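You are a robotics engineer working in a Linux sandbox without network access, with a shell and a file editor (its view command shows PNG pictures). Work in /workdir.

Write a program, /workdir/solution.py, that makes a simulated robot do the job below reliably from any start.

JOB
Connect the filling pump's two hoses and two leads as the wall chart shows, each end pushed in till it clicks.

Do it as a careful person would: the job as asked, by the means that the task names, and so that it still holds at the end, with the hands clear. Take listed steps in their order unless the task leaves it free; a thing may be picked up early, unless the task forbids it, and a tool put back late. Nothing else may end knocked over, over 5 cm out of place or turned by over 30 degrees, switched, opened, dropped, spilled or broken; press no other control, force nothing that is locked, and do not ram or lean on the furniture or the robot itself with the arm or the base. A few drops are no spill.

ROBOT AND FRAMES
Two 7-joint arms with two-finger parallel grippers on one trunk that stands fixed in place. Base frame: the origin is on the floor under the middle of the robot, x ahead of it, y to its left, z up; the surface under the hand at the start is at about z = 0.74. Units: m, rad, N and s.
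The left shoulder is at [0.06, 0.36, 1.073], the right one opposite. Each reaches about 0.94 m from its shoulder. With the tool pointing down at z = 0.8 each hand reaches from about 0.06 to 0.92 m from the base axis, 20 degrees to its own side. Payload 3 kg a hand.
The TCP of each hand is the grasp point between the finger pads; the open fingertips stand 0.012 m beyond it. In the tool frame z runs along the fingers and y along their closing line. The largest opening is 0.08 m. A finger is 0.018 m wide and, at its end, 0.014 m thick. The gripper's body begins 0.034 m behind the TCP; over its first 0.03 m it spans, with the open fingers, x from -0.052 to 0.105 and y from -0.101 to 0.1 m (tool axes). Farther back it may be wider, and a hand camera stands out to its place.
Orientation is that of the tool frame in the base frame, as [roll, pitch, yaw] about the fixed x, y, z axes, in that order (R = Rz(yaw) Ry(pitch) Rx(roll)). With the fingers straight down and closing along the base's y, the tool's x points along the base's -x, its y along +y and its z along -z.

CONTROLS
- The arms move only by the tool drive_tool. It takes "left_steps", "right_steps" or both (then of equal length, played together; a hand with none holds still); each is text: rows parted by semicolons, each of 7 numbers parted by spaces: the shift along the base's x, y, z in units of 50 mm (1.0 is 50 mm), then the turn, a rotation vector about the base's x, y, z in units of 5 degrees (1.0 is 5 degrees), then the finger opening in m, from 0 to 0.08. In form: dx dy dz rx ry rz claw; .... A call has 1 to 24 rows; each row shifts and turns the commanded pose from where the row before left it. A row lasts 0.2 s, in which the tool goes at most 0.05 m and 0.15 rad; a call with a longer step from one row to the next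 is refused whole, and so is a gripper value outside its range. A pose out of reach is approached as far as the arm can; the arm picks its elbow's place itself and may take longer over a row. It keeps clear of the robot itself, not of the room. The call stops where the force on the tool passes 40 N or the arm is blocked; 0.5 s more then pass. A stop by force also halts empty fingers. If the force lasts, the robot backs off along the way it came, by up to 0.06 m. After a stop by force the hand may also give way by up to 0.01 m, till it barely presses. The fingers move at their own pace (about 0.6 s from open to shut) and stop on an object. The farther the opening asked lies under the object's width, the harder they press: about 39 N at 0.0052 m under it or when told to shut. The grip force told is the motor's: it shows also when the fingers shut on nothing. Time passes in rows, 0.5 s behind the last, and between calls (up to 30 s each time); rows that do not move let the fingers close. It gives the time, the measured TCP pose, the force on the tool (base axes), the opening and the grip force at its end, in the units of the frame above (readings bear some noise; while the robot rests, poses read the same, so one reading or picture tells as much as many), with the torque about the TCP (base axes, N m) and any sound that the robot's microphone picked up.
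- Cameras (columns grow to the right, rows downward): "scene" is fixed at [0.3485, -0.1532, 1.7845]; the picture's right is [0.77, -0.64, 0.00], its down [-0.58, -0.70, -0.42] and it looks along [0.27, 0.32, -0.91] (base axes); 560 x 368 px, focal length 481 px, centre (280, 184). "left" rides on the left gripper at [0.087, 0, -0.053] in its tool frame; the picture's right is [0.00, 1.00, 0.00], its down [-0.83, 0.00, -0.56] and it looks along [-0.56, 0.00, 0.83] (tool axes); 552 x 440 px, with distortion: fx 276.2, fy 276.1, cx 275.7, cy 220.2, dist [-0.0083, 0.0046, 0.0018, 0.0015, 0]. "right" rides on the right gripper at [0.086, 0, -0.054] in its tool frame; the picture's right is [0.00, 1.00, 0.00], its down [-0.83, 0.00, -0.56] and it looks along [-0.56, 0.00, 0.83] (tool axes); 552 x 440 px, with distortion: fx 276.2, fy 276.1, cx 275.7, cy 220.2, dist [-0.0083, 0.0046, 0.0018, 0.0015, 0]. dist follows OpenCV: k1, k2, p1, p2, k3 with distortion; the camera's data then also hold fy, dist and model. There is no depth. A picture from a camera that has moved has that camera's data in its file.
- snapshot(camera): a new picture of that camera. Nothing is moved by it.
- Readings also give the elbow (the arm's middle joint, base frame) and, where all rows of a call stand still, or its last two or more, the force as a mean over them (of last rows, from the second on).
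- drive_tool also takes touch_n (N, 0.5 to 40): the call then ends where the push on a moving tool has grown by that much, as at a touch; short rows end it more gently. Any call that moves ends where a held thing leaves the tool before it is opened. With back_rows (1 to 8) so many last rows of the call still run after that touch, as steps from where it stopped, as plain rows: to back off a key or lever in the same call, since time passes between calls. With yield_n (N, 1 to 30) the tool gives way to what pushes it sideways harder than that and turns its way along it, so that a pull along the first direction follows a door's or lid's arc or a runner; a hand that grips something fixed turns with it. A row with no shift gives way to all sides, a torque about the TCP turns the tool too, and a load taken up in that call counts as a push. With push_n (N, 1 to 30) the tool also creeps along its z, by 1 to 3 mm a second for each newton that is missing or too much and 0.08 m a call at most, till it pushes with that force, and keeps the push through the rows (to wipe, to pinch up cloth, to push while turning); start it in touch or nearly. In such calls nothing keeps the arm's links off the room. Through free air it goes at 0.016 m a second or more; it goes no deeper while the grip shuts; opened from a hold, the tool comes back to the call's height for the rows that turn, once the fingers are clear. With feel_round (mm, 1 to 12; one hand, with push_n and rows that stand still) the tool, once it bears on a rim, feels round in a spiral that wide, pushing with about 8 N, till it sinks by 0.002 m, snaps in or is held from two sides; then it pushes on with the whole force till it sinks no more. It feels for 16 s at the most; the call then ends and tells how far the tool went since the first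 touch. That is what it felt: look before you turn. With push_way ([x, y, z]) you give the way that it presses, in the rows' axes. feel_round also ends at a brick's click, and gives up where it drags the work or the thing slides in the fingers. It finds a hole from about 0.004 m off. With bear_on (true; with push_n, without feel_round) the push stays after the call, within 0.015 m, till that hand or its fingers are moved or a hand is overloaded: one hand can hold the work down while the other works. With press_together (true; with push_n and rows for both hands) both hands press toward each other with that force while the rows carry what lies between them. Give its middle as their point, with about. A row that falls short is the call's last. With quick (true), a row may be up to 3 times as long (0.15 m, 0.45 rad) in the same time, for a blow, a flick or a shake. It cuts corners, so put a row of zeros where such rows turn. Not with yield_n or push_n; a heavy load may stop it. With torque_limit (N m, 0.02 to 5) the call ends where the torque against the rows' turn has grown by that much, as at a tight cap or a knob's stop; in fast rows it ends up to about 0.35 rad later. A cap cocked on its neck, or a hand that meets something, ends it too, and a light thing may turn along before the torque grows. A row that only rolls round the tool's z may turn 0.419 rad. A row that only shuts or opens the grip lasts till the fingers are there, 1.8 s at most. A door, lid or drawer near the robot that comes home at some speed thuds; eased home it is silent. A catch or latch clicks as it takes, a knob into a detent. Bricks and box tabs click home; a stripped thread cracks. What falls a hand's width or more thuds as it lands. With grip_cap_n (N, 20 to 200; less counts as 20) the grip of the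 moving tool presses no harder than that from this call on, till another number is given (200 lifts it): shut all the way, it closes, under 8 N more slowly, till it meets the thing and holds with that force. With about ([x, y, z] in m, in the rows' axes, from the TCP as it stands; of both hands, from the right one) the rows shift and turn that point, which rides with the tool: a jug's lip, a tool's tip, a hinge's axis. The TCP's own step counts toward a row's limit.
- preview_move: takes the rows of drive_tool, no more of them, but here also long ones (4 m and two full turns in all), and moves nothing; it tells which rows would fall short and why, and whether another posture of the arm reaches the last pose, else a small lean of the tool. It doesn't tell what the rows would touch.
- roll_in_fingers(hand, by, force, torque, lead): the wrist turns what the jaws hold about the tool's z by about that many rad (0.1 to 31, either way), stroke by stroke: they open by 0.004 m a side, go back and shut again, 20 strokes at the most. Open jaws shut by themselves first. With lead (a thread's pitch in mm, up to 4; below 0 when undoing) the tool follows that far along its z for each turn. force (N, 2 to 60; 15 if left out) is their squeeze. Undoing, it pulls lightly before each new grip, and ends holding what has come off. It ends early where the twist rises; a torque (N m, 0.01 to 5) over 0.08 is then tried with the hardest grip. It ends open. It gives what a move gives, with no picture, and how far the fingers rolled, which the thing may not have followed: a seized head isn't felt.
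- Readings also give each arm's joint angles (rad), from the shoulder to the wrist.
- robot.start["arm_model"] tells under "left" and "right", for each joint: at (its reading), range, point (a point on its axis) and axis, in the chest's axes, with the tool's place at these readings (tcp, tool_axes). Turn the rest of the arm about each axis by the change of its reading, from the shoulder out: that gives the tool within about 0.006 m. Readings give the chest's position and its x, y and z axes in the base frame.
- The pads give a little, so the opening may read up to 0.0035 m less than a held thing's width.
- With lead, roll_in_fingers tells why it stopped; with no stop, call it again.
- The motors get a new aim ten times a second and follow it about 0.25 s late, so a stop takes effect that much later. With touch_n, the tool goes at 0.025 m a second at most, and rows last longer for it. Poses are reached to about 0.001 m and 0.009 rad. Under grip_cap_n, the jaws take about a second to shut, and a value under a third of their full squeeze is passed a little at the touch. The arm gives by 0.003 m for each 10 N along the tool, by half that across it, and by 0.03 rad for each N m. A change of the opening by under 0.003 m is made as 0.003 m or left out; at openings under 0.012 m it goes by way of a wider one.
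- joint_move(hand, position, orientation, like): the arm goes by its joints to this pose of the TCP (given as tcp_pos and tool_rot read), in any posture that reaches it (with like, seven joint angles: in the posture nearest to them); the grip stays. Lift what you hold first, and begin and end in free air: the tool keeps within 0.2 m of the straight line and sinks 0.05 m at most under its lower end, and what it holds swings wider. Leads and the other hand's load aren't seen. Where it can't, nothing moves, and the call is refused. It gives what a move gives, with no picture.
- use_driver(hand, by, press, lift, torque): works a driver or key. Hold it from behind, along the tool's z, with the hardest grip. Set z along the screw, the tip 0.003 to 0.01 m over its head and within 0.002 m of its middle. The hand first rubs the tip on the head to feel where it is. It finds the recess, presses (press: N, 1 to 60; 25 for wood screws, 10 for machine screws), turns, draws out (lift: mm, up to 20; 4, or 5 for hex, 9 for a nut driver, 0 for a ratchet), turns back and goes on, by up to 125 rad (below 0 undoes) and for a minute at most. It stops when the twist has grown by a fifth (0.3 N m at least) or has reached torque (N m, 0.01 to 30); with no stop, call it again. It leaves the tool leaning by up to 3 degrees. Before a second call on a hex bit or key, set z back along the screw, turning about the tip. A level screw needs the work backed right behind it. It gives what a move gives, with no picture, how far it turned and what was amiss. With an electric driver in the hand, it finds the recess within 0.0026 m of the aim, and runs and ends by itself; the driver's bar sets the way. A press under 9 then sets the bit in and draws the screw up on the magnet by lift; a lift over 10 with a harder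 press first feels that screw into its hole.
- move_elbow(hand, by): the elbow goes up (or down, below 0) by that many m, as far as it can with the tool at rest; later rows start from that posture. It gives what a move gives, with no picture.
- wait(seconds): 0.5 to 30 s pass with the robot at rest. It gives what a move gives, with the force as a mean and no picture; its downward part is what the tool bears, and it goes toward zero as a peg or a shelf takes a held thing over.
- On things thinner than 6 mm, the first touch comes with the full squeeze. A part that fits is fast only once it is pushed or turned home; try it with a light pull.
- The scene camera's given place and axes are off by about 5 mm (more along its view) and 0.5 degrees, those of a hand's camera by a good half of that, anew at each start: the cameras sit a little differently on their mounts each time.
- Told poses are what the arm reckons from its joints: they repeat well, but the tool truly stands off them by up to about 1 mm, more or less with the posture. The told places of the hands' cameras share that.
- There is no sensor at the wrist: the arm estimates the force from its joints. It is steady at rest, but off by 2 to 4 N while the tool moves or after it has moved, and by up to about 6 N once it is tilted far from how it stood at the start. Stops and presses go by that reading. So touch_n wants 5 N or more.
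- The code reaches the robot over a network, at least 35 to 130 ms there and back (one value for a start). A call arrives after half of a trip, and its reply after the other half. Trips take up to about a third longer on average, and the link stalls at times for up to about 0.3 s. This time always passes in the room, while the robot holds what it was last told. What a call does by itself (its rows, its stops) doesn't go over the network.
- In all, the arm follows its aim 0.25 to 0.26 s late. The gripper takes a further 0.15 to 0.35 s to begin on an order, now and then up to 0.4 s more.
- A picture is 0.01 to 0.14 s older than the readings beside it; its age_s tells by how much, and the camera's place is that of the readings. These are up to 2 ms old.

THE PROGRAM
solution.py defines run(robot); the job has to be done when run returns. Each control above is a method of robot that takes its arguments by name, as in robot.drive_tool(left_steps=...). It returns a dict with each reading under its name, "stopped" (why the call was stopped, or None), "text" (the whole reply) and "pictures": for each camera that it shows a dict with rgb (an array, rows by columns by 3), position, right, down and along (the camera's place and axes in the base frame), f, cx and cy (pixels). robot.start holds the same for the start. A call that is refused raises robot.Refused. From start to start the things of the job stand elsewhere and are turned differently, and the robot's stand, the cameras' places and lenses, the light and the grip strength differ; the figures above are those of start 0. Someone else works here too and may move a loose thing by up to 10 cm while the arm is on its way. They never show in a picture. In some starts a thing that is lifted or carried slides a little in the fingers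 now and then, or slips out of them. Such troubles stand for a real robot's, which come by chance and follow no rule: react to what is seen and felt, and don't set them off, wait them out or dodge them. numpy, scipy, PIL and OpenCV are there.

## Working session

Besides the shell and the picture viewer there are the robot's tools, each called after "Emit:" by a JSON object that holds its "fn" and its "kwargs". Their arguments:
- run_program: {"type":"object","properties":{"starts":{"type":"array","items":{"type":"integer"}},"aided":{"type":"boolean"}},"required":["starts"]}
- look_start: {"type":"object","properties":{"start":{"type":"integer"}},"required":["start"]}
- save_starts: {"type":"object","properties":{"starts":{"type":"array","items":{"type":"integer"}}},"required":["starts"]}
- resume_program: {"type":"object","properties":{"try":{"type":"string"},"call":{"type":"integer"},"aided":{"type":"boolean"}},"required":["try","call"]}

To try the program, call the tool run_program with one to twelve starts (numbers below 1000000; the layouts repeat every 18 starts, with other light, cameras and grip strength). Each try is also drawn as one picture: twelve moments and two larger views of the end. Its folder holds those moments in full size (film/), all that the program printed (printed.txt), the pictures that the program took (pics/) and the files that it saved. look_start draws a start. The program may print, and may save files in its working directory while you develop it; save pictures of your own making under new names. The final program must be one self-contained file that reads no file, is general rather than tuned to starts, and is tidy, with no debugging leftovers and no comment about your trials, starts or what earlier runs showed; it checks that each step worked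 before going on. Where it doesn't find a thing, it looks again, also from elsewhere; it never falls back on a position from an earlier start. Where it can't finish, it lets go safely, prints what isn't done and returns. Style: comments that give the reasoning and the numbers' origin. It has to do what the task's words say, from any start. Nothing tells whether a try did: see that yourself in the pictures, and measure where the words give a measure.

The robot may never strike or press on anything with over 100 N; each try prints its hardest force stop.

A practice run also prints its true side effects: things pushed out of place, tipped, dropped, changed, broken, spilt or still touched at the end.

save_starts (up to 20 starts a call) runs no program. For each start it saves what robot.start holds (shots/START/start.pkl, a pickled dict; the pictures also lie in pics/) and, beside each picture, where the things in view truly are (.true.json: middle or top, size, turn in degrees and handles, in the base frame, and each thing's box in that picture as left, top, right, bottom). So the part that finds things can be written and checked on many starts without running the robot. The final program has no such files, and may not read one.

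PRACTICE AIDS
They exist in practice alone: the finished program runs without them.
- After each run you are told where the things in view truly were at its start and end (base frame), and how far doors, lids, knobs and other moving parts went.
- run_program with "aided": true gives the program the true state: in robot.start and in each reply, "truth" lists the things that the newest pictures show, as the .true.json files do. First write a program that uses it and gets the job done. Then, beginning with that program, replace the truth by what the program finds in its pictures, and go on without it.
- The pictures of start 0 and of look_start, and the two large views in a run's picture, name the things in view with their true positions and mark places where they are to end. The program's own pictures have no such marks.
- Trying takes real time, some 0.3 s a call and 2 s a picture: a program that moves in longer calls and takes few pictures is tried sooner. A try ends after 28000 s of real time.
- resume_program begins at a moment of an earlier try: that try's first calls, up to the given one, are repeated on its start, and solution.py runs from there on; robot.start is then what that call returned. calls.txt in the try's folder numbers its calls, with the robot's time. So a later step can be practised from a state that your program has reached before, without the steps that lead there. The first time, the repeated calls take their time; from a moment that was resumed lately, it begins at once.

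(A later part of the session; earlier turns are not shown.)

Emit:
{"fn": "run_program", "kwargs": {"starts": [216,217,218,219,220,221,222,223]}}

```text
start 216: the program ran to its end; ended at 1026 s after 591 calls; force stops 0; side effects: none; picture: runs/030_start216/film.png
truly, at the start (base frame, m): blue hose middle [0.507, 0.19, 0.745]; blue coupling middle [0.44, 0.464, 0.748], turned -135.0 degrees; blue coupling middle [0.598, -0.078, 0.749], turned 113.0 degrees; red hose middle [0.561, 0.065, 0.744]; red coupling middle [0.589, 0.346, 0.748], turned -135.0 degrees; red coupling middle [0.535, -0.217, 0.748], turned -66.0 degrees; black lead middle [0.619, 0.238, 0.743]; black plug middle [0.662, 0.422, 0.746], turned 165.0 degrees; black plug middle [0.619, 0.052, 0.747], turned 110.0 degrees; yellow lead middle [0.614, 0.009, 0.743]; yellow plug middle [0.593, 0.2, 0.746], turned 57.0 degrees; yellow plug middle [0.631, -0.182, 0.746], turned 24.0 degrees; light switch rocker middle [0.833, 0.2, 1.243], turned to 7.0 degrees (shut -7.0, open 7.0); white supply can middle [0.753, 0.441, 0.838], turned -96.0 degrees; power unit middle [0.745, 0.305, 0.785], turned -97.0 degrees
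truly, at the end (base frame, m): blue hose middle [0.587, 0.293, 0.764]; blue coupling middle [0.715, 0.444, 0.79], turned 172.0 degrees; blue coupling middle [0.715, 0.134, 0.79], turned -23.0 degrees; red hose middle [0.581, -0.075, 0.768]; red coupling middle [0.715, 0.076, 0.79], turned -90.0 degrees; red coupling middle [0.706, -0.22, 0.79], turned 33.0 degrees; black lead middle [0.617, 0.262, 0.766]; black plug middle [0.711, 0.308, 0.79], turned -97.0 degrees; black plug middle [0.711, 0.192, 0.79], turned 92.0 degrees; yellow lead middle [0.615, -0.03, 0.767]; yellow plug middle [0.714, 0.018, 0.79], turned -171.0 degrees; yellow plug middle [0.714, -0.09, 0.79], turned 78.0 degrees; tester spray middle [0.376, -0.702, 0.779], turned -90.0 degrees; yellow cloth middle [0.529, -0.498, 0.758], its own corners [[0.488, -0.56, 0.743], [0.463, -0.434, 0.764], [0.56, -0.522, 0.782], [0.589, -0.623, 0.742]], 27% lying open; white tester jar middle [0.496, -0.732, 0.766], turned -90.0 degrees
truly, parts that move: light switch rocker turns from -7 (shut) to 7 (open) degrees: 7 at the start, 7 to 7 on the way, 7 at the end
yellow lead: lifting it clear of the others
black lead: lifting it clear of the others
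black lead: taking a plug to 12 V unit DC
black lead: clicked into 12 V unit DC
yellow lead: moving a plug to a free spot
black lead: moving a plug to a free spot
black lead: taking a plug to pump POWER
black lead: clicked into pump POWER
yellow lead: taking a plug to start box SIGNAL
yellow lead: clicked into start box SIGNAL
yellow lead: moving a plug to a free spot
yellow lead: taking a plug to pump SWITCH
yellow lead: clicked into pump SWITCH
blue hose: lifting it clear of the others
blue hose: taking a plug to can OUTLET
blue hose: clicked into can OUTLET
blue hose: taking a plug to pump IN
blue hose: clicked into pump IN
red hose: lifting it clear of the others
red hose: taking a plug to nozzle INLET
red hose: clicked into nozzle INLET
red hose: taking a plug to pump OUT
red hose: clicked into pump OUT

start 217: the program ran to its end; ended at 826 s after 473 calls; force stops 1, the hardest at 40 N; side effects: none; picture: runs/030_start217/film.png
truly, at the start (base frame, m): blue hose middle [0.457, 0.138, 0.744]; blue coupling middle [0.448, 0.421, 0.748], turned -161.0 degrees; blue coupling middle [0.468, -0.145, 0.748], turned -119.0 degrees; red hose middle [0.576, 0.187, 0.744]; red coupling middle [0.631, 0.465, 0.748], turned -150.0 degrees; red coupling middle [0.521, -0.09, 0.748], turned -36.0 degrees; black lead middle [0.61, 0.149, 0.744]; black plug middle [0.631, 0.336, 0.746], turned 67.0 degrees; black plug middle [0.594, -0.04, 0.746], turned 170.0 degrees; yellow lead middle [0.617, 0.056, 0.744]; yellow plug middle [0.62, 0.247, 0.746], turned -15.0 degrees; yellow plug middle [0.605, -0.134, 0.746], turned 166.0 degrees; yellow switch box middle [0.745, -0.097, 0.787], turned -105.0 degrees; nozzle stand middle [0.731,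 -0.229, 0.853], turned -90.0 degrees; white supply can middle [0.751, 0.427, 0.838], turned -90.0 degrees
truly, at the end (base frame, m): blue hose middle [0.584, 0.285, 0.764]; blue coupling middle [0.715, 0.427, 0.79], turned 123.0 degrees; blue coupling middle [0.715, 0.134, 0.79], turned 85.0 degrees; red hose middle [0.582, -0.073, 0.765]; red coupling middle [0.715, 0.076, 0.79], turned -127.0 degrees; red coupling middle [0.706, -0.229, 0.79], turned 141.0 degrees; black lead middle [0.617, 0.256, 0.766]; black plug middle [0.711, 0.31, 0.79], turned -12.0 degrees; black plug middle [0.712, 0.192, 0.79], turned 19.0 degrees; yellow lead middle [0.616, -0.033, 0.765]; yellow plug middle [0.714, 0.018, 0.79], turned -122.0 degrees; yellow plug middle [0.714, -0.096, 0.79], turned 93.0 degrees; tester spray middle [0.376, -0.702, 0.779], turned -90.0 degrees; yellow cloth middle [0.529, -0.498, 0.758], its own corners [[0.488, -0.56, 0.743], [0.463, -0.434, 0.764], [0.56, -0.522, 0.782], [0.589, -0.623, 0.742]], 27% lying open; white tester jar middle [0.496, -0.732, 0.766], turned -90.0 degrees; teal balm jar middle [0.531, 0.756, 0.757], turned 170.0 degrees
yellow lead: lifting it clear of the others
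yellow lead: taking a plug to start box SIGNAL
yellow lead: clicked into start box SIGNAL
yellow lead: taking a plug to pump SWITCH
yellow lead: clicked into pump SWITCH
black lead: lifting it clear of the others
black lead: taking a plug to 12 V unit DC
black lead: clicked into 12 V unit DC
black lead: taking a plug to pump POWER
black lead: clicked into pump POWER
blue hose: taking a plug to can OUTLET
blue hose: clicked into can OUTLET
blue hose: taking a plug to pump IN
blue hose: clicked into pump IN
red hose: lifting it clear of the others
red hose: taking a plug to nozzle INLET
red hose: clicked into nozzle INLET
red hose: taking a plug to pump OUT
red hose: clicked into pump OUT

start 218: the program ran to its end; ended at 1056 s after 608 calls; force stops 2, the hardest at 40 N; side effects: none; picture: runs/030_start218/film.png
truly, at the start (base frame, m): blue hose middle [0.553, 0.194, 0.744]; blue coupling middle [0.508, 0.472, 0.748], turned -147.0 degrees; blue coupling middle [0.593, -0.086, 0.748], turned 96.0 degrees; red hose middle [0.56, 0.04, 0.745]; red coupling middle [0.63, 0.314, 0.748], turned 85.0 degrees; red coupling middle [0.505, -0.238, 0.748], turned -19.0 degrees; black lead middle [0.589, 0.215, 0.745]; black plug middle [0.614, 0.403, 0.746], turned -13.0 degrees; black plug middle [0.538, 0.035, 0.748], turned 68.0 degrees; yellow lead middle [0.583, -0.017, 0.745]; yellow plug middle [0.517, 0.162, 0.747], turned 118.0 degrees; yellow plug middle [0.631, -0.203, 0.746], turned 20.0 degrees; yellow switch box middle [0.721, -0.09, 0.787], turned -103.0 degrees
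truly, at the end (base frame, m): blue hose middle [0.585, 0.289, 0.764]; blue coupling middle [0.715, 0.434, 0.79], turned 149.0 degrees; blue coupling middle [0.715, 0.134, 0.79], turned 85.0 degrees; red hose middle [0.584, -0.072, 0.769]; red coupling middle [0.715, 0.076, 0.79], turned -90.0 degrees; red coupling middle [0.715, -0.217, 0.79], turned -90.0 degrees; black lead middle [0.616, 0.256, 0.766]; black plug middle [0.711, 0.306, 0.79], turned -14.0 degrees; black plug middle [0.712, 0.192, 0.79], turned 90.0 degrees; yellow lead middle [0.606, -0.031, 0.768]; yellow plug middle [0.714, 0.018, 0.79], turned 90.0 degrees; yellow plug middle [0.696, -0.086, 0.79], turned 122.0 degrees; tester spray middle [0.376, -0.702, 0.779], turned -90.0 degrees; yellow cloth middle [0.529, -0.498, 0.758], its own corners [[0.488, -0.56, 0.743], [0.463, -0.434, 0.764], [0.56, -0.522, 0.782], [0.589, -0.623, 0.742]], 27% lying open; white tester jar middle [0.496, -0.732, 0.766], turned -90.0 degrees; teal balm jar middle [0.531, 0.756, 0.757], turned 170.0 degrees
yellow lead: lifting it clear of the others
yellow lead: taking a plug to start box SIGNAL
yellow lead: clicked into start box SIGNAL
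yellow lead: moving a plug to a free spot
yellow lead: taking a plug to pump SWITCH
yellow lead: clicked into pump SWITCH
black lead: lifting it clear of the others
black lead: lifting it clear of the others
black lead: taking a plug to 12 V unit DC
black lead: clicked into 12 V unit DC
black lead: taking a plug to pump POWER
black lead: clicked into pump POWER
blue hose: lifting it clear of the others
blue hose: taking a plug to can OUTLET
blue hose: clicked into can OUTLET
blue hose: moving a plug to a free spot
blue hose: taking a plug to pump IN
blue hose: clicked into pump IN
red hose: lifting it clear of the others
red hose: taking a plug to nozzle INLET
red hose: clicked into nozzle INLET
red hose: taking a plug to pump OUT
red hose: clicked into pump OUT

start 219: the program ran to its end; ended at 764 s after 452 calls; force stops 0; side effects: none; picture: runs/030_start219/film.png
truly, at the start (base frame, m): blue hose middle [0.556, 0.192, 0.744]; blue coupling middle [0.56, 0.474, 0.748], turned -153.0 degrees; blue coupling middle [0.563, -0.091, 0.748], turned -129.0 degrees; red hose middle [0.589, 0.061, 0.744]; red coupling middle [0.583, 0.344, 0.748], turned -150.0 degrees; red coupling middle [0.594, -0.222, 0.748], turned -15.0 degrees; black lead middle [0.526, 0.187, 0.743]; black plug middle [0.525, 0.377, 0.746], turned 56.0 degrees; black plug middle [0.502, 0.001, 0.746], turned 129.0 degrees; yellow lead middle [0.675, 0.002, 0.743]; yellow plug middle [0.687, 0.193, 0.746], turned 30.0 degrees; yellow plug middle [0.663, -0.19, 0.746], turned 66.0 degrees; white supply can middle [0.79, 0.487, 0.838], turned -93.0 degrees; power unit middle [0.768, 0.346, 0.785], turned -78.0 degrees
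truly, at the end (base frame, m): blue hose middle [0.637, 0.339, 0.764]; blue coupling middle [0.765, 0.489, 0.79], turned 107.0 degrees; blue coupling middle [0.765, 0.179, 0.79], turned 85.0 degrees; red hose middle [0.635, -0.031, 0.767]; red coupling middle [0.765, 0.121, 0.79], turned -72.0 degrees; red coupling middle [0.764, -0.176, 0.79], turned 151.0 degrees; black lead middle [0.653, 0.291, 0.77]; black plug middle [0.739, 0.342, 0.791], turned 11.0 degrees; black plug middle [0.762, 0.237, 0.79], turned -59.0 degrees; yellow lead middle [0.665, 0.013, 0.767]; yellow plug middle [0.764, 0.063, 0.79], turned -178.0 degrees; yellow plug middle [0.764, -0.05, 0.79], turned 22.0 degrees; tester spray middle [0.426, -0.652, 0.779], turned -90.0 degrees; yellow cloth middle [0.579, -0.448, 0.758], its own corners [[0.537, -0.51, 0.743], [0.513, -0.384, 0.764], [0.61, -0.472, 0.782], [0.639, -0.573, 0.742]], 27% lying open; white tester jar middle [0.546, -0.682, 0.766], turned -90.0 degrees
yellow lead: taking a plug to start box SIGNAL
yellow lead: clicked into start box SIGNAL
yellow lead: taking a plug to pump SWITCH
yellow lead: clicked into pump SWITCH
black lead: moving a plug to a free spot
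black lead: taking a plug to 12 V unit DC
black lead: clicked into 12 V unit DC
black lead: taking a plug to pump POWER
black lead: clicked into pump POWER
blue hose: taking a plug to can OUTLET
blue hose: clicked into can OUTLET
blue hose: taking a plug to pump IN
blue hose: clicked into pump IN
red hose: lifting it clear of the others
red hose: taking a plug to nozzle INLET
red hose: clicked into nozzle INLET
red hose: taking a plug to pump OUT
red hose: clicked into pump OUT

start 220: the program ran to its end; ended at 870 s after 512 calls; force stops 0; side effects: none; picture: runs/030_start220/film.png
truly, at the start (base frame, m): blue hose middle [0.51, 0.173, 0.745]; blue coupling middle [0.538, 0.454, 0.748], turned 90.0 degrees; blue coupling middle [0.486, -0.109, 0.748], turned -35.0 degrees; red hose middle [0.607, 0.013, 0.744]; red coupling middle [0.654, 0.292, 0.748], turned -150.0 degrees; red coupling middle [0.561, -0.267, 0.748], turned -53.0 degrees; black lead middle [0.536, 0.266, 0.743]; black plug middle [0.494, 0.451, 0.746], turned 35.0 degrees; black plug middle [0.592, 0.085, 0.746], turned 49.0 degrees; yellow lead middle [0.568, 0.067, 0.744]; yellow plug middle [0.517, 0.253, 0.746], turned 16.0 degrees; yellow plug middle [0.61, -0.119, 0.747], turned 100.0 degrees; light switch rocker middle [0.833, 0.2, 1.243], turned to 7.0 degrees (shut -7.0, open 7.0); nozzle stand middle [0.762, -0.231, 0.853], turned -85.0 degrees; yellow switch box middle [0.776, -0.1, 0.787], turned -90.0 degrees; white supply can middle [0.739, 0.438, 0.838], turned -94.0 degrees
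truly, at the end (base frame, m): blue hose middle [0.588, 0.286, 0.764]; blue coupling middle [0.715, 0.439, 0.79], turned -165.0 degrees; blue coupling middle [0.715, 0.125, 0.79], turned 89.0 degrees; red hose middle [0.584, -0.08, 0.765]; red coupling middle [0.715, 0.067, 0.79], turned 37.0 degrees; red coupling middle [0.715, -0.232, 0.79], turned 69.0 degrees; black lead middle [0.617, 0.247, 0.766]; black plug middle [0.711, 0.298, 0.791], turned -10.0 degrees; black plug middle [0.712, 0.183, 0.79], turned -34.0 degrees; yellow lead middle [0.627, -0.018, 0.77]; yellow plug middle [0.714, 0.009, 0.79], turned -90.0 degrees; yellow plug middle [0.714, -0.1, 0.79], turned -87.0 degrees; tester spray middle [0.376, -0.702, 0.779], turned -90.0 degrees; yellow cloth middle [0.529, -0.498, 0.758], its own corners [[0.488, -0.56, 0.743], [0.463, -0.434, 0.764], [0.56, -0.522, 0.782], [0.589, -0.623, 0.742]], 27% lying open; white tester jar middle [0.496, -0.732, 0.766], turned -90.0 degrees
truly, parts that move: light switch rocker turns from -7 (shut) to 7 (open) degrees: 7 at the start, 7 to 7 on the way, 7 at the end
yellow lead: moving a plug to a free spot
yellow lead: taking a plug to start box SIGNAL
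yellow lead: clicked into start box SIGNAL
yellow lead: moving a plug to a free spot
yellow lead: taking a plug to pump SWITCH
yellow lead: clicked into pump SWITCH
black lead: lifting it clear of the others
black lead: taking a plug to 12 V unit DC
black lead: clicked into 12 V unit DC
black lead: taking a plug to pump POWER
black lead: clicked into pump POWER
blue hose: taking a plug to can OUTLET
blue hose: clicked into can OUTLET
blue hose: taking a plug to pump IN
blue hose: clicked into pump IN
red hose: lifting it clear of the others
red hose: taking a plug to nozzle INLET
red hose: clicked into nozzle INLET
red hose: taking a plug to pump OUT
red hose: clicked into pump OUT

start 221: the program ran to its end; ended at 728 s after 451 calls; force stops 0; side effects: none; picture: runs/030_start221/film.png
truly, at the start (base frame, m): blue hose middle [0.442, 0.111, 0.744]; blue coupling middle [0.43, 0.394, 0.748], turned -160.0 degrees; blue coupling middle [0.453, -0.172, 0.748], turned -118.0 degrees; red hose middle [0.553, 0.039, 0.744]; red coupling middle [0.523, 0.32, 0.748], turned -151.0 degrees; red coupling middle [0.584, -0.243, 0.748], turned -9.0 degrees; black lead middle [0.569, 0.245, 0.743]; black plug middle [0.55, 0.433, 0.746], turned 44.0 degrees; black plug middle [0.615, 0.061, 0.746], turned 40.0 degrees; yellow lead middle [0.581, -0.004, 0.743]; yellow plug middle [0.548, 0.185, 0.746], turned 52.0 degrees; yellow plug middle [0.621, -0.191, 0.746], turned 87.0 degrees; nozzle stand middle [0.742, -0.227, 0.853], turned -82.0 degrees; yellow switch box middle [0.751, -0.08, 0.787], turned -92.0 degrees
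truly, at the end (base frame, m): blue hose middle [0.588, 0.295, 0.764]; blue coupling middle [0.715, 0.448, 0.79], turned -113.0 degrees; blue coupling middle [0.715, 0.134, 0.79], turned -51.0 degrees; red hose middle [0.586, -0.077, 0.768]; red coupling middle [0.715, 0.076, 0.79], turned -90.0 degrees; black lead middle [0.615, 0.258, 0.768]; black plug middle [0.712, 0.31, 0.79], turned -129.0 degrees; black plug middle [0.712, 0.192, 0.79], turned 90.0 degrees; yellow lead middle [0.614, -0.024, 0.767]; yellow plug middle [0.714, 0.018, 0.79], turned 146.0 degrees; yellow plug middle [0.714, -0.079, 0.79], turned -6.0 degrees; tester spray middle [0.376, -0.702, 0.779], turned -90.0 degrees; yellow cloth middle [0.529, -0.498, 0.758], its own corners [[0.488, -0.56, 0.743], [0.463, -0.434, 0.764], [0.56, -0.522, 0.782], [0.589, -0.623, 0.742]], 27% lying open; white tester jar middle [0.496, -0.732, 0.766], turned -90.0 degrees
yellow lead: taking a plug to start box SIGNAL
yellow lead: clicked into start box SIGNAL
yellow lead: moving a plug to a free spot
yellow lead: taking a plug to pump SWITCH
yellow lead: clicked into pump SWITCH
black lead: taking a plug to 12 V unit DC
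black lead: clicked into 12 V unit DC
black lead: taking a plug to pump POWER
black lead: clicked into pump POWER
blue hose: taking a plug to can OUTLET
blue hose: clicked into can OUTLET
blue hose: taking a plug to pump IN
blue hose: clicked into pump IN
red hose: lifting it clear of the others
red hose: taking a plug to nozzle INLET
red hose: clicked into nozzle INLET
red hose: taking a plug to pump OUT
red hose: clicked into pump OUT

start 222: the program ran to its end; ended at 988 s after 582 calls; force stops 0; side effects: none; picture: runs/030_start222/film.png
truly, at the start (base frame, m): blue hose middle [0.569, 0.209, 0.745]; blue coupling middle [0.507, 0.485, 0.748], turned -150.0 degrees; blue coupling middle [0.634, -0.067, 0.748], turned -121.0 degrees; red hose middle [0.598, 0.263, 0.747]; red coupling middle [0.552, 0.541, 0.748], turned 7.0 degrees; red coupling middle [0.695, 0.0, 0.752], turned -153.0 degrees; black lead middle [0.586, 0.271, 0.743]; black plug middle [0.637, 0.454, 0.746], turned -138.0 degrees; black plug middle [0.534, 0.089, 0.746], turned -66.0 degrees; yellow lead middle [0.681, 0.087, 0.743]; yellow plug middle [0.687, 0.279, 0.746], turned 33.0 degrees; yellow plug middle [0.676, -0.105, 0.746], turned 29.0 degrees; nozzle stand middle [0.788, -0.125, 0.853], turned -84.0 degrees; yellow switch box middle [0.801, 0.006, 0.787], turned -83.0 degrees; white supply can middle [0.747, 0.535, 0.838], turned -86.0 degrees; filling pump middle [0.798, 0.208, 0.817], turned -92.0 degrees
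truly, at the end (base frame, m): blue hose middle [0.613, 0.383, 0.764]; blue coupling middle [0.72, 0.532, 0.79], turned -61.0 degrees; blue coupling middle [0.765, 0.237, 0.79], turned 39.0 degrees; red hose middle [0.636, 0.029, 0.764]; red coupling middle [0.765, 0.178, 0.79], turned -134.0 degrees; red coupling middle [0.765, -0.128, 0.79], turned -2.0 degrees; black lead middle [0.658, 0.347, 0.766]; black plug middle [0.746, 0.392, 0.79], turned -12.0 degrees; black plug middle [0.762, 0.295, 0.79], turned 90.0 degrees; yellow lead middle [0.666, 0.068, 0.765]; yellow plug middle [0.764, 0.121, 0.79], turned 109.0 degrees; yellow plug middle [0.764, 0.003, 0.79], turned 96.0 degrees; tester spray middle [0.426, -0.602, 0.779], turned -90.0 degrees; white tester jar middle [0.546, -0.632, 0.766], turned -90.0 degrees; yellow cloth middle [0.579, -0.398, 0.758], its own corners [[0.537, -0.46, 0.743], [0.513, -0.334, 0.764], [0.61, -0.422, 0.782], [0.639, -0.523, 0.742]], 27% lying open
yellow lead: lifting it clear of the others
yellow lead: taking a plug to start box SIGNAL
yellow lead: clicked into start box SIGNAL
yellow lead: taking a plug to pump SWITCH
yellow lead: clicked into pump SWITCH
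black lead: lifting it clear of the others
black lead: taking a plug to 12 V unit DC
black lead: clicked into 12 V unit DC
black lead: taking a plug to pump POWER
black lead: clicked into pump POWER
red hose: moving a plug to a free spot
red hose: moving a plug to a free spot
red hose: taking a plug to nozzle INLET
red hose: clicked into nozzle INLET
red hose: moving a plug to a free spot
red hose: taking a plug to pump OUT
red hose: clicked into pump OUT
blue hose: lifting it clear of the others
blue hose: taking a plug to can OUTLET
blue hose: clicked into can OUTLET
blue hose: taking a plug to pump IN
blue hose: clicked into pump IN

start 223: the program ran to its end; ended at 1129 s after 687 calls; force stops 1, the hardest at 40 N; side effects: none; picture: runs/030_start223/film.png
truly, at the start (base frame, m): blue hose middle [0.623, 0.176, 0.745]; blue coupling middle [0.589, 0.456, 0.748], turned -166.0 degrees; blue coupling middle [0.691, -0.098, 0.748], turned -41.0 degrees; red hose middle [0.598, 0.031, 0.744]; red coupling middle [0.567, 0.313, 0.748], turned -86.0 degrees; red coupling middle [0.638, -0.249, 0.748], turned -10.0 degrees; black lead middle [0.631, 0.237, 0.744]; black plug middle [0.659, 0.424, 0.746], turned -1.0 degrees; black plug middle [0.581, 0.056, 0.753], turned -156.0 degrees; yellow lead middle [0.659, 0.037, 0.745]; yellow plug middle [0.711, 0.219, 0.746], turned -11.0 degrees; yellow plug middle [0.647, -0.153, 0.746], turned -174.0 degrees; yellow switch box middle [0.773, -0.092, 0.787], turned -93.0 degrees; white supply can middle [0.776, 0.438, 0.838], turned -88.0 degrees; nozzle stand middle [0.775, -0.228, 0.853], turned -84.0 degrees
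truly, at the end (base frame, m): blue hose middle [0.63, 0.287, 0.764]; blue coupling middle [0.751, 0.438, 0.79], turned -1.0 degrees; blue coupling middle [0.765, 0.131, 0.79], turned 83.0 degrees; red hose middle [0.627, -0.08, 0.767]; red coupling middle [0.765, 0.073, 0.79], turned -75.0 degrees; red coupling middle [0.746, -0.23, 0.79], turned 1.0 degrees; black lead middle [0.667, 0.257, 0.766]; black plug middle [0.761, 0.311, 0.79], turned -39.0 degrees; black plug middle [0.762, 0.189, 0.79], turned 89.0 degrees; yellow lead middle [0.656, -0.029, 0.768]; yellow plug middle [0.764, 0.015, 0.79], turned -90.0 degrees; yellow plug middle [0.745, -0.091, 0.79], turned -90.0 degrees; tester spray middle [0.426, -0.702, 0.779], turned -90.0 degrees; yellow cloth middle [0.579, -0.498, 0.758], its own corners [[0.537, -0.56, 0.743], [0.513, -0.434, 0.764], [0.61, -0.522, 0.782], [0.639, -0.623, 0.742]], 27% lying open; white tester jar middle [0.546, -0.732, 0.766], turned -90.0 degrees; teal balm jar middle [0.581, 0.756, 0.757], turned 170.0 degrees
yellow lead: moving a plug to a free spot
yellow lead: taking a plug to start box SIGNAL
yellow lead: clicked into start box SIGNAL
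yellow lead: moving a plug to a free spot
yellow lead: taking a plug to pump SWITCH
yellow lead: clicked into pump SWITCH
black lead: lifting it clear of the others
black lead: taking a plug to 12 V unit DC
black lead: clicked into 12 V unit DC
black lead: taking a plug to pump POWER
black lead: taking a plug to pump POWER
black lead: clicked into pump POWER
blue hose: lifting it clear of the others
blue hose: taking a plug to can OUTLET
blue hose: clicked into can OUTLET
blue hose: taking a plug to pump IN
blue hose: clicked into pump IN
red hose: lifting it clear of the others
red hose: taking a plug to nozzle INLET
red hose: clicked into nozzle INLET
red hose: taking a plug to pump OUT
red hose: clicked into pump OUT
```

```bash
cd /workdir && sed -n 420,960p solution.py
```

```text
    span = np.arange(-24.0, 25.0)
    corners = np.stack(np.meshgrid(grey.shape[1] / 2 + outward * PAD_SPAN / 2 + span, PAD_ROW + span), -1)
    rise = np.prod([np.log(brightness(corners, e, 2) / brightness(corners, e, -2)).clip(0) for e in edges], 0)
    corner = corners[np.unravel_index(rise.argmax(), rise.shape)]
    across = np.arange(-4, 4.1, 0.25)
    for edge in edges * 2:
        profile = brightness(corner, edge, across)
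        half = (profile[:4].mean() + profile[-4:].mean()) / 2
        corner = corner + edge[1] * np.interp(half, np.maximum.accumulate(profile), across)
    return corner


def lens_offset(views):
    """How far a camera sits off its told place (some 3 mm), from where it sees its own finger pads."""
    # In the lightest of several pictures only the pads stay dark, whatever lay behind them.
    grey = np.max([cv2.GaussianBlur(v.rgb.mean(2), (0, 0), 0.6) / np.median(v.rgb) for v in views], 0) + 0.02
    one, other = pad_corner(grey, -1), pad_corner(grey, 1)
    view = views[0]
    seen = np.append(((one + other) / 2 - view.centre) / view.focal, 1) * PAD_SPAN / (other[0] - one[0])
    told = np.array([0, (PAD_ROW - view.centre[1]) / view.focal[1], 1])
    return PAD_DEPTH * (told - seen)


# A circle on a socket's nut: outside the widest hole (9 mm), inside the nut's flats (16 mm).
NUT_RING = 0.0062 * CIRCLE


def hole_score(view, points):
    """How much darker each point is than nearly all of the nut that would ring a socket there."""
    ring = np.sort([view.sample(view.log_grey, points + r) for r in NUT_RING], 0)
    return ring[1] - view.sample(view.log_grey, points)


def colour_name(rgb):
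    """Of a device's face, from its colour relative to the bench's."""
    r, g, b = np.moveaxis(rgb, -1, 0)
    return np.select([b < 0.55 * g, (r < 0.6 * g) & (b < 1.4 * g), rgb.max(-1) < 0.45], ["yellow", "teal", "black"], "grey")


def face_colour(views, place):
    view = min(views, key=lambda v: abs(v.origin[1] - place[1]))
    beside = place + lattice(0, [-0.023, -0.019, -0.015, 0.015, 0.019, 0.023], [-0.004, 0, 0.004])
    return colour_name(np.median(view.sample(view.rgb, beside), (0, 1)) / np.median(view.rgb[:100], (0, 1)))


def find_holes(views):
    """(place, face colour, score) of all that looks like a socket, the likeliest first. Holes score over 0.4.

    Letters and screws can pass for one in a single picture, but they are at other heights, so
    pictures taken from different places don't agree on where they cut the sockets' plane."""
    xs, ys = np.arange(0.52, 0.92, 0.0015), np.arange(-0.45, 0.75, 0.0015)
    grid = lattice(xs, ys, SOCKET_Z)
    total, seen = np.zeros((2,) + grid.shape[:2])
    for view in views:
        near = np.abs(ys - view.origin[1]) < 0.2
        score = hole_score(view, grid[:, near])
        score = 0.3 * score + 0.7 * ndimage.maximum_filter(score, (5, 3))     # views may disagree by 2 mm
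        shown = view.shows(grid[:, near])
        total[:, near] += shown * score.clip(0, 0.8)
        seen[:, near] += shown
    score = ndimage.gaussian_filter(total / np.maximum(seen, 2), 0.8)
    peaks = np.argwhere((score == ndimage.maximum_filter(score, 15)) & (score > 0.25))
    return sorted(((grid[i, j], face_colour(views, grid[i, j]), score[i, j]) for i, j in peaks), key=lambda hole: -hole[2])


def sight_hole(view, expected):
    """The middle of the hole within 6 mm of `expected`, from close by; None if there is none."""
    span = np.arange(-0.012, 0.012, 0.00025)
    grid = expected + lattice(0, span, span)
    off = np.linalg.norm(grid - expected, axis=-1)
    score = np.where(off < 0.006, ndimage.gaussian_filter(hole_score(view, grid), 3), 0)
    if score.max() < 0.3:
        return None
    middle = grid[np.unravel_index(score.argmax(), score.shape)]
    grey = np.exp(view.sample(view.log_grey, grid))
    for _ in range(3):
        off = np.linalg.norm(grid - middle, axis=-1)
        dark, light = np.median(grey[off < 0.001]), np.percentile(grey[(off > 0.0055) & (off < 0.007)], 25)
        weight = np.clip((light - grey) / (light - dark) * 2.5 - 1, 0, 1) * (off < 0.0058)
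        patches = ndimage.label(weight > 0)[0]      # the black finger pads may show close beside it
        weight *= patches == patches.flat[off.argmin()]
        middle = np.tensordot(weight, grid, 2) / weight.sum()
    return middle


def likeness(rgb, cord, light):
    """0 to 1: how like the cord a white-balanced picture (of about 1 mm a pixel) is, with 0.5 at its edge.

    `light` is the bench's brightness at the spot, so that shadows count for nothing."""
    r, g, b = np.moveaxis(rgb, -1, 0)
    excess = {"red": r - np.maximum(g, b), "blue": b - r, "yellow": np.minimum(r, g) - b,
              "black": light - rgb.max(-1)}[cord.colour]
    like = np.clip((excess / light / cord.level - 0.25) / 0.4, 0, 1).astype(np.float32)
    if cord.colour == "black":      # one flat of its plug, 5 mm wide, may mirror the lamp and show light grey
        between = cv2.morphologyEx(np.uint8(like > 0.85), cv2.MORPH_CLOSE, cv2.getStructuringElement(cv2.MORPH_ELLIPSE, (9, 9)))
        like = np.maximum(like, between * (np.ptp(rgb, axis=-1) < 0.25))
    return like


@dataclass(eq=False)
class Plug:
    """A plug that lies flat on the bench."""
    cord: Cord
    centre: np.ndarray          # of its body
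    yaw: float                  # the way its pin points
    fit: float = 1.0            # the share of its outline that the worst picture bears out
    unseen: float = 0.0         # if it is only inferred: from its middle to where its cord is last seen

    @property
    def is_real(self):
        """True plugs fit by 0.6 to 0.9, with a glint on them by 0.5; a plain stretch of hose by 0.4, of lead by 0.3."""
        return self.fit > (0.5 if self.cord.is_hose else 0.45)

    def outside(self, view, pixels):
        """How far (m) the pixels lie outside the outline of the body and the strain relief behind it."""
        axes = Rotation.from_euler("Z", self.yaw).as_matrix()
        body = 1.04 * self.cord.radius      # midway between the flats and the corners
        front = BODY / 2 + 0.0005           # in a picture the colour bleeds a little beyond the edge
        distances = []
        for part in (((front, body), (-BODY / 2, body)), ((-BODY / 2, 0.0043), (-BODY / 2 - 0.007, 0.003))):
            rims = np.vstack([along * X + radius * CIRCLE for along, radius in part])
            hull = view.project(self.centre + rims @ axes.T)
            hull = hull[cv2.convexHull(hull.astype(np.float32), returnPoints=False)[:, 0]]
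            normals = (np.roll(hull, -1, 0) - hull)[:, ::-1] * [1, -1]
            normals /= np.linalg.norm(normals, axis=1, keepdims=True)
            distances.append((pixels @ normals.T - (hull * normals).sum(1)).max(1))
        return np.min(distances, 0) * view.pixel_size(self.centre)

    def evidence(self, view, cords):
        """The pixels round the plug, how like its colour they are, and how far they can be trusted."""
        span = np.arange(-0.032, 0.032, 0.0008)
        points = self.centre + lattice(span, span, 0) @ view.axes
        pixels = view.project(points).reshape(-1, 2)
        ground = self.centre + lattice(*[np.arange(-0.035, 0.036, 0.005)] * 2, -self.cord.radius)
        bench = np.percentile(view.sample(view.rgb, ground), 60, (0, 1))
        near = (self.outside(view, pixels) < 0.006) & view.shows(points).ravel()
        pixels, rgb = pixels[near], view.sample(view.rgb, points) / bench
        like = {cord: likeness(rgb, cord, 1).ravel()[near] for cord in cords}
        # Where another cord shows, it may lie over the plug. Black can't be told from shade so simply.
        hidden = np.max([like[cord] for cord in cords if cord is not self.cord and cord.colour != "black"], 0)
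        # Shade and the cord blur the plug's rear; its front edge is clean, so that counts most.
        front = view.project(self.centre + BODY / 2 * heading(self.yaw))
        weight = np.where(np.linalg.norm(pixels - front, axis=1) * view.pixel_size(self.centre) < 0.012, 1, 0.4)
        return pixels, like[self.cord], weight * (1 - hidden)

    def refined(self, views, cords):
        """The pose whose outline best matches the cord's colour in the views."""
        seen = [(view, *self.evidence(view, cords)) for view in views
                if view.shows(self.centre + lattice([-0.015, 0.015], [-0.015, 0.015], 0)).all()]
        if not seen:
            return Plug(self.cord, self.centre, self.yaw, fit=0)

        def posed(values):
            x, y, swing = values / 1000     # in mm, as the solver likes its unknowns near 1
            return Plug(self.cord, self.centre + [x, y, 0], self.yaw + 2 * swing / BODY)

        def outlines(values):
            for view, pixels, like, trust in seen:
                blur = max(0.0016, 2 * view.pixel_size(self.centre))
                yield np.clip(0.5 - posed(values).outside(view, pixels) / blur, 0, 1), like, trust

        def misfit(values):
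            return np.concatenate([(outline - like) * trust for outline, like, trust in outlines(values)])

        values = least_squares(misfit, np.zeros(3), xtol=0.01, ftol=1e-3, max_nfev=25).x
        plug = posed(values)
        plug.fit = min(np.minimum(outline, like) @ trust / (np.maximum(outline, like) @ trust + 1e-6)
                       for outline, like, trust in outlines(values))
        return plug


class Bench:
    """The cords as seen from above, each colour on its own map."""
    CELL = 0.001

    def __init__(self, views, cords, face_x, middle_y):
        self.views, self.face_x, self.middle_y = views, face_x, middle_y
        xs = np.arange(face_x - BENCH_DEPTH + 0.004, face_x + 0.03, self.CELL)
        ys = middle_y + np.arange(-BENCH_HALF_WIDTH, BENCH_HALF_WIDTH, self.CELL)
        self.corner = np.array([xs[0], ys[0]])
        grid = lattice(xs, ys, BENCH_Z + 0.005)
        nearest = np.full(grid.shape[:2], np.inf)
        rgb = np.ones(grid.shape, np.float32)
        for view in views:
            shown = view.shows(grid)
            flat = view.sample(cv2.GaussianBlur(view.rgb, (0, 0), 0.6), grid)
            distance = np.where(shown, np.linalg.norm(grid - view.origin, axis=-1), np.inf)
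            better = distance < nearest
            rgb[better] = flat[better] / np.median(flat[shown][::7], 0)
            nearest = np.minimum(nearest, distance)
        self.with_faces, self.rgb = rgb, rgb[xs < face_x - 0.002]
        # A closing wider than any plug leaves the bare bench with its shadows.
        light = cv2.morphologyEx(cv2.blur(self.rgb.min(2), (3, 3)), cv2.MORPH_CLOSE, np.ones((31, 31), np.uint8))
        light = np.maximum(cv2.blur(light, (7, 7)), 0.4)
        self.maps = {cord: likeness(self.rgb, cord, light) for cord in cords}
        self.whole = dict(self.maps)        # the same, with the stretches that other cords hide filled in
        self.plugs = {cord: sorted(self.find_plugs(cord), key=lambda plug: -cord.side * plug.centre[1]) for cord in cords}
        self.routes = {}
        for cord in cords:
            ends = [socket.place for socket in cord.sockets if socket.taken] + [plug.centre for plug in self.plugs[cord]]
            if len(ends) == 2:
                self.follow(cord, ends)

    def follow(self, cord, ends):
        """Note a cord's route between its two ends and, if that is as long as the cord, mend its maps by it."""
        for hidden in (7, 33):      # at the first price it may cut across a loop under another cord
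            self.routes[cord] = self.route(cord, *ends, hidden)
            if self.CELL * np.linalg.norm(np.diff(self.routes[cord][::6], axis=0), axis=1).sum() > cord.length:
                break
        else:
            return
        marks = np.ones(self.maps[cord].shape, np.uint8)
        marks[tuple(self.routes[cord].T)] = 0
        # One that is plugged in gets a wider berth: caught by the fingers, it would drag the devices along.
        on_route = cv2.distanceTransform(marks, cv2.DIST_L2, 3) * self.CELL < (0.006 if cord.anchor else 0.0015)
        if cord.colour == "black":      # the narrow shadows beside other cords are as dark as this lead
            for plug in self.plugs[cord]:
                cv2.circle(marks, self.cell(plug.centre)[::-1], 14, 0, -1)
            off_route = cv2.distanceTransform(marks, cv2.DIST_L2, 3) * self.CELL > 0.005
            self.maps[cord][off_route & (self.clearance(cord) < 0.025)] = 0
        self.whole[cord] = np.maximum(self.maps[cord], on_route)

    def astray(self, device):
        """Where a coloured device's face meets the bench, if that is well in front of the others; else None."""
        # Every face is over 70 mm wide, and reaches to the map's back edge, which no heap of cord does.
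        patches = ndimage.label(cv2.blur(np.float32(colour_name(self.with_faces) == device.face_colour), (70, 20)) > 0.5)[0]
        places = self.corner + self.CELL * np.argwhere(np.isin(patches, patches[-1]) & (patches > 0))
        places = places[np.abs(places[:, 1] - device.middle[1]) < 0.13]
        if places[:, 0].min(initial=np.inf) > self.face_x - 0.012:
            return None
        return places[places[:, 0] < places[:, 0].min() + 0.015].mean(0) - [0.005, 0]

    def cell(self, place):
        index = ((place[:2] - self.corner) / self.CELL).round().astype(int)
        return tuple(np.clip(index, 0, np.array(self.rgb.shape[:2]) - 1).tolist())

    def read(self, image, points):
        index = (np.asarray(points)[..., :2] - self.corner) / self.CELL
        return ndimage.map_coordinates(image, np.moveaxis(index, -1, 0), order=1)

    def others(self, cord):
        return np.max([image for other, image in self.whole.items() if other is not cord], 0)

    def clearance(self, cord):
        """A map of the distance to the nearest other cord."""
        return cv2.distanceTransform((self.others(cord) < 0.5).astype(np.uint8), cv2.DIST_L2, 3) * self.CELL

    def find_plugs(self, cord):
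        """The cord's loose plugs: bodies wider than the cord, with it behind and none of it ahead."""
        image = self.maps[cord]
        thickness = cv2.distanceTransform((image > 0.5).astype(np.uint8), cv2.DIST_L2, 3) * self.CELL
        fitting = (thickness > 0.62 * cord.radius) & (ndimage.maximum_filter(thickness, 31) < 2 * cord.radius)
        places = self.corner + 2 * self.CELL * np.argwhere(fitting[::2, ::2])
        yaws = np.radians(np.arange(0, 360, 10))

        def zone(along, asides):
            """The map's mean over a patch, for each place and each yaw."""
            a, b = (values.reshape(-1, 1, 1, 1) for values in np.meshgrid(np.linspace(*along, 6), asides))
            return self.read(image, places[:, None] + (a * heading(yaws) + b * heading(yaws + np.pi / 2))[..., :2]).mean(0)

        body, rim = (-0.013, 0.013), cord.radius - np.array([0.001, 0.002])
        scores = (np.minimum(zone(body, rim), zone(body, -rim))
                  - 0.8 * zone(body, np.outer([-1, 1], cord.radius + np.array([0.004, 0.007])))
< truncated lines 264-279 >
...lace, yaw, trail = plug.centre - first * heading(plug.yaw), plug.yaw, []
        for distance in first + np.arange(step, 0.235, step):
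            turns = np.radians(np.arange(-40, 41, 4))
            ahead = place - heading(yaw + turns)[:, None] * np.arange(0.004, 0.021, 0.004)[:, None]
            score = self.read(image, ahead).mean(1) - 0.1 * np.abs(turns)
            if score.max() < 0.15:
                break
            yaw += turns[score.argmax()]
            place = place - step * heading(yaw)
            if self.read(image, place[None])[0] > 0.35:
                trail.append((distance, place, yaw))
        return trail

    def covered(self, image, place, yaw, along, aside, sides=(-1, 1)):
        """Whether a map shows anything under strips to either side of the line through `place`."""
        a, b = np.meshgrid(np.linspace(*along, 12), np.outer(sides, np.linspace(*aside, 8)))
        return self.read(image, place + a[..., None] * heading(yaw) + b[..., None] * heading(yaw + np.pi / 2)).max() > 0.5

    def lies_flat(self, plug):
        """Whether no other cord runs over the plug's body, or goes in at one side of it and out at the other."""
        others, along, beside = self.others(plug.cord), (-0.02, 0.02), plug.cord.radius + np.array([0, 0.004])
        return not (plug.unseen or self.covered(others, plug.centre, plug.yaw, along, (0, 0.004))
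                    or all(self.covered(others, plug.centre, plug.yaw, along, beside, [side]) for side in (-1, 1)))

    def route(self, cord, start, end=None, hidden=7):
        """The map's cells along a cord, to `end` or else as far as it is seen.

        It is the cheapest way, where a cell costs 1 in the cord's colour, `hidden` under another cord and 33 if bare."""
        cost = np.minimum(33 ** (1 - self.maps[cord]) ** 2, np.where(self.others(cord) > 0.5, hidden, 33))
        cost[-15:] = 33         # the shade under the devices' fronts is no cord
        for socket in filter(lambda socket: socket.taken, cord.sockets):
            # Up in the air, it shows beside its true place, and where two pictures join it may not show at all.
            row, column = self.cell(socket.place - [0.10, 0.02, 0])
            cost[row:, column:column + 40] = cost[row:, column:column + 40].clip(max=7)
        cost[:, [0, -1]] = 1e5
        width = cost.shape[1]
        steps = {1: 1, width - 1: 2 ** 0.5, width: 1, width + 1: 2 ** 0.5}
        graph = sparse.diags([length * (cost.flat[step:] + cost.flat[:-step]) for step, length in steps.items()], list(steps))
        first = np.ravel_multi_index(self.cell(start), cost.shape)
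        costs, before = dijkstra(graph, directed=False, indices=first, return_predecessors=True)
        if end is None:
            pieces = ndimage.label(self.maps[cord][:, 1:-1] > 0.5)[0]
            long = np.pad((pieces > 0) & (np.bincount(pieces.ravel())[pieces] > 150), ((0, 0), (1, 1)))     # 4 cm of lead
            cells = [np.argmax(costs * long.ravel()) if long.any() else first]
        else:
            cells = [np.ravel_multi_index(self.cell(end), cost.shape)]
        while cells[-1] != first:
            cells.append(before[cells[-1]])
        return np.transpose(np.unravel_index(cells[::-1], cost.shape))

    def infer_plug(self, cord):
        """For a plug that is hidden or hangs over the edge: where it would be if its cord ran straight on; or None."""
        middle = np.array([self.face_x - BENCH_DEPTH / 2, self.middle_y])
        start = cord.anchor.place if cord.anchor else self.corner + self.CELL * self.route(cord, middle)[-1]
        places = self.corner + self.CELL * self.route(cord, start)[::-10]
        if len(places) < 8:
            return None
        missing = cord.length - np.linalg.norm(np.diff(places, axis=0), axis=1).sum()
        unseen = np.clip(missing if cord.anchor else missing / 2, 0, 0.25) + BODY
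        yaw = np.arctan2(*(places[1] - places[3])[::-1])
        return Plug(cord, np.append(places[1], BENCH_Z + cord.radius) + unseen * heading(yaw), yaw, 0, unseen)

    def crossings(self):
        """For each cord with two loose plugs, from the outer one on: (distance, other cord, whether that is on top)."""
        routes = {cord: cells for cord, cells in self.routes.items() if not cord.anchor}
        found = {cord: [] for cord in routes}
        for cord, cells in routes.items():
            gaps, count = ndimage.label(self.maps[cord][tuple(cells.T)] < 0.5)
            for gap, other in product(range(1, count + 1), self.maps):
                hidden = np.flatnonzero((gaps == gap) & (self.maps[other][tuple(cells.T)] > 0.5))
                if len(hidden) >= 2:
                    found[cord].append((hidden.mean() * self.CELL, other, True))
                    if other in routes:
                        nearest = np.linalg.norm(routes[other] - cells[hidden].mean(0), axis=1).argmin()
                        found[other].append((nearest * self.CELL, cord, False))
        return {cord: sorted(crossings, key=lambda crossing: crossing[0]) for cord, crossings in found.items()}

    def crowding(self, cord, spots, yaws):
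        """By how much other cords come nearer than the fingers need to plugs that would lie at the spots."""
        clear = self.clearance(cord)
        gaps = [self.read(clear, spots + along * heading(yaws)) for along in np.linspace(-0.045, 0.03, 6)]
        return np.mean(np.maximum(0.042 - np.array(gaps), 0) ** 2, 0) ** 0.5

    def free_lanes(self, cord):
        """Places for the outer plug of a cord that is to be laid straight along the bench, the best first."""
        outward = cord.side * Y
        spots = lattice(self.face_x - np.arange(0.14, 0.261, 0.01), self.middle_y + cord.side * np.arange(0.2, 0.351, 0.015),
                        BENCH_Z + cord.radius).reshape(-1, 3)
        inner = spots - (cord.length + BODY) * outward
        # Putting the outer plug in will draw the inner one along.
        drawn = np.linalg.norm(spots - cord.sockets[0].place, axis=1) - (spots - cord.sockets[0].place) @ outward
        cost = 15 * sum(weight * self.crowding(cord, places, np.pi / 2 * way * cord.side) for weight, places, way
                        in ((1, spots, 1), (0.4, inner, -1), (0.8, inner + np.outer(drawn - 0.04, outward), -1)))
        cost += 0.3 * np.abs(self.face_x - 0.19 - spots[:, 0]) + 0.3 * drawn
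        return spots[cost.argsort()]

    def free_spots(self, cord, near):
        """(place, yaw) at which to lay a cord's next plug, the best first and none tried before."""
        spots = lattice(self.face_x - np.arange(TURN_ROOM, 0.25, 0.005),
                        self.middle_y + cord.side * np.arange(-0.06, 0.36, 0.005), BENCH_Z + cord.radius).reshape(-1, 3)
        cost = np.linalg.norm(spots - near, axis=1) + 0.3 * np.linalg.norm(spots - cord.open_sockets[0].place, axis=1)
        cost += 3 * np.maximum(self.face_x - 0.19 - spots[:, 0], 0)     # a cord's bow is not to reach the front edge
        if cord.anchor:     # the cord must still reach, with some to spare for its bends
            cost += 20 * np.maximum(np.linalg.norm(spots - cord.anchor.place, axis=1) - cord.length + 0.05, 0)
        for tried in cord.spots:
            cost += 0.2 * (np.linalg.norm(spots - tried, axis=1) < 0.03)
        # The pin is to point away from the rest of the cord, and a little toward the devices.
        yaws = np.radians([70, 40] if cord.anchor is not cord.sockets[0] else [-75, -45]) * cord.side
        costs = np.array([cost + 15 * self.crowding(cord, spots, yaw) + 0.01 * index for index, yaw in enumerate(yaws)])
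        while costs.min() < np.inf:
            way, best = np.unravel_index(costs.argmin(), costs.shape)
            yield spots[best], yaws[way]
            costs[way, np.linalg.norm(spots - spots[best], axis=1) < 0.02] = np.inf


# ---------------------------------------------------------------- the job

HIGH = 1.01                     # fingertips clear of the tallest thing, the nozzle's pipe (0.966)
CAREFUL = 0.02                  # a row's length among the things: an unforeseen touch then ends well under 100 N
PUSHES = (14, 18, 22)           # N, on a device; the first is twice what any slides at
CARRY = BENCH_Z + 0.075         # a carried plug clears the cords that hang from the sockets
SEATED = np.array([-GRIP_BACK, 0, 0.009])       # from a socket to the TCP that holds its seated plug
TIPS = (-0.010, 0.012)          # the stretch along a grip over which its fingertips are lower than a hose


@dataclass(eq=False)
class Grip:
    place: np.ndarray           # of the TCP when the fingertips are on the bench
    yaw: float
    tilt: float
    opening: float
    behind: float = 0.0         # along the cord from the body's middle
    along: float = 0.0          # the way the cord runs there, toward the plug
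    skew: float = 0.0           # of the hand against the cord
    raised: float = 0.0         # how far the fingertips stay above the bench
    cost: float = 0.0

    @property
    def rotation(self):
        return attitude(self.yaw, self.tilt)


def true_grip(plug, skew=0.0):
    place = np.append((plug.centre - (GRIP_BACK - BODY / 2) * heading(plug.yaw))[:2], BENCH_Z + tip_depth(TILT))
    return Grip(place, wrap(plug.yaw + skew), TILT, 2 * plug.cord.radius + 0.009 + 0.03 * abs(skew))


def risk_of_lift(crossings, start):
    """How likely a cord that is lifted at `start` along it is to take others with it: about 1 for a hook.

    From the hand on, it comes off the cords under it and slides out from those on it. But where it
    passes under a cord and then over it again, it is wound round that cord, and its plug will catch.
    And close to the hand it is stiff enough to raise a cord, which, if plugged in, pulls on the devices."""
    risk = 0
    for part in ([c for c in crossings if c[0] > start], [c for c in crossings[::-1] if c[0] <= start]):
        for index, (distance, other, on_top) in enumerate(part):
            if on_top:
                risk += 0.03 + max([1 if lower is other else 0.15 * (abs(farther - distance) < 0.06)
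                                    for farther, lower, also_on_top in part[index + 1:] if not also_on_top], default=0)
                risk += (1.5 if other.anchor else 0.2) * np.clip((0.09 - abs(distance - start)) / 0.05, 0, 1)
    return risk


class Job:
    def __init__(self, robot):
        self.robot = robot
        self.hands = [Hand(robot, "left"), Hand(robot, "right")]
        self.devices, self.cords = wall_chart()
        self.sockets = [socket for device in self.devices for socket in device.sockets]
        self.face_x = self.middle_y = self.bench = None
        self.failed_grips = []

    def work(self):
        self.calibrate()
        self.line_up()
        for _ in range(3):
            self.connect_all()
            self.put_back()
            if self.all_seated():
                return
            self.keep_in_line()

    def connect_all(self):
        stalls = 0
        for _ in range(60):     # a tangle takes some 20 steps
            self.survey(stalls)
            if self.mend():
                self.survey(stalls)
            if all(socket.taken for socket in self.sockets):
                return
            stalls = 0 if self.next_step() else stalls + 1
            if stalls > 3:
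                raise GiveUp("no plug can be found or reached")
            if stalls:
                self.failed_grips.clear()
        raise GiveUp("the cords could not be sorted out")

    def mend(self):
        """A cord that is pulled taut drags a light device off the rail, or its plug comes out. Returns whether one did."""
        harm = any(hand.pops for hand in self.hands)
        for device in self.devices:
            place = None if device.tall else self.bench.astray(device)
            if place is not None:
                print(f"The {device.name} has been dragged forward: sliding it back.")
                device.sockets[0].place[:2], harm = place, True
        if harm:
            self.all_seated()
            self.keep_in_line()
        return harm

    # ------------------------------------------------------------ looking

    def sweep(self, x, z, tilt, left_ys, apart):
        """Pictures from both hands, which go along the bench side by side with open fingers."""
        views = {hand: [] for hand in self.hands}
        rotation = attitude(0, tilt)
        for y in left_ys:
            places = {hand: np.array([x, hand_y, z]) for hand, hand_y in zip(self.hands, (y, y - apart))}
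            for hand in self.hands:
                hand.opening = 0.08
            drive({hand: (place - hand.position, turn_between(hand.rotation, rotation)) for hand, place in places.items()})
            for hand, place in places.items():
                hand.make_sure((place, rotation))
                views[hand].append(hand.look())
        return views

    def sweep_faces(self, x=0.58, z=0.96):
        # From here the smallest hole (4 mm) is about four pixels wide, and each is in three pictures.
        return self.sweep(x, z, np.radians(25), (0.56, 0.44, 0.32, 0.20), 0.44)

    def calibrate(self):
        self.face_views = []
        for hand, views in self.sweep_faces().items():
            hand.lens_offset = lens_offset(views)
            for view in views:
                view.origin += hand.lens_offset @ view.axes
            self.face_views += views

    def find_sockets(self):
        """Update the place of every open socket; the devices are told by their faces and their order."""
        for x, z in ((0.58, 0.96), (0.62, 0.97), (0.53, 0.95)):
            views = self.face_views or sum(self.sweep_faces(x, z).values(), [])
            self.face_views = None
            places = self.name_holes([hole for hole in find_holes(views) if hole[0][0] < (self.face_x or np.inf) + 0.015])
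            if places is not None:
                for socket, place in places.items():
                    socket.place = place
                return
        if self.face_x is None:     # later on, a cord may hide a socket, and its last place still holds
            raise GiveUp("not every socket could be found")

    def all_seated(self):
        """Look whether any socket shows its hole again, and if so count it as open."""
        for hand in self.hands:
            hand.pops = 0
        for place, colour, score in find_holes(sum(self.sweep_faces().values(), [])):
            socket = min(self.sockets, key=lambda socket: abs(socket.place[1] - place[1]))
            # A seated plug scores 0.2 at most, but a bend of hose in front of it may score 0.5.
            least = 0.32 if np.abs(socket.place - place).max() < 0.012 else 0.56
            if socket.taken and score > least and colour == socket.device.face_colour and place[0] < self.face_x + 0.015:
                print(f"{socket.cord.name}: it has come out of {socket.name}")
                socket.taken = False
        return all(socket.taken for socket in self.sockets)
```

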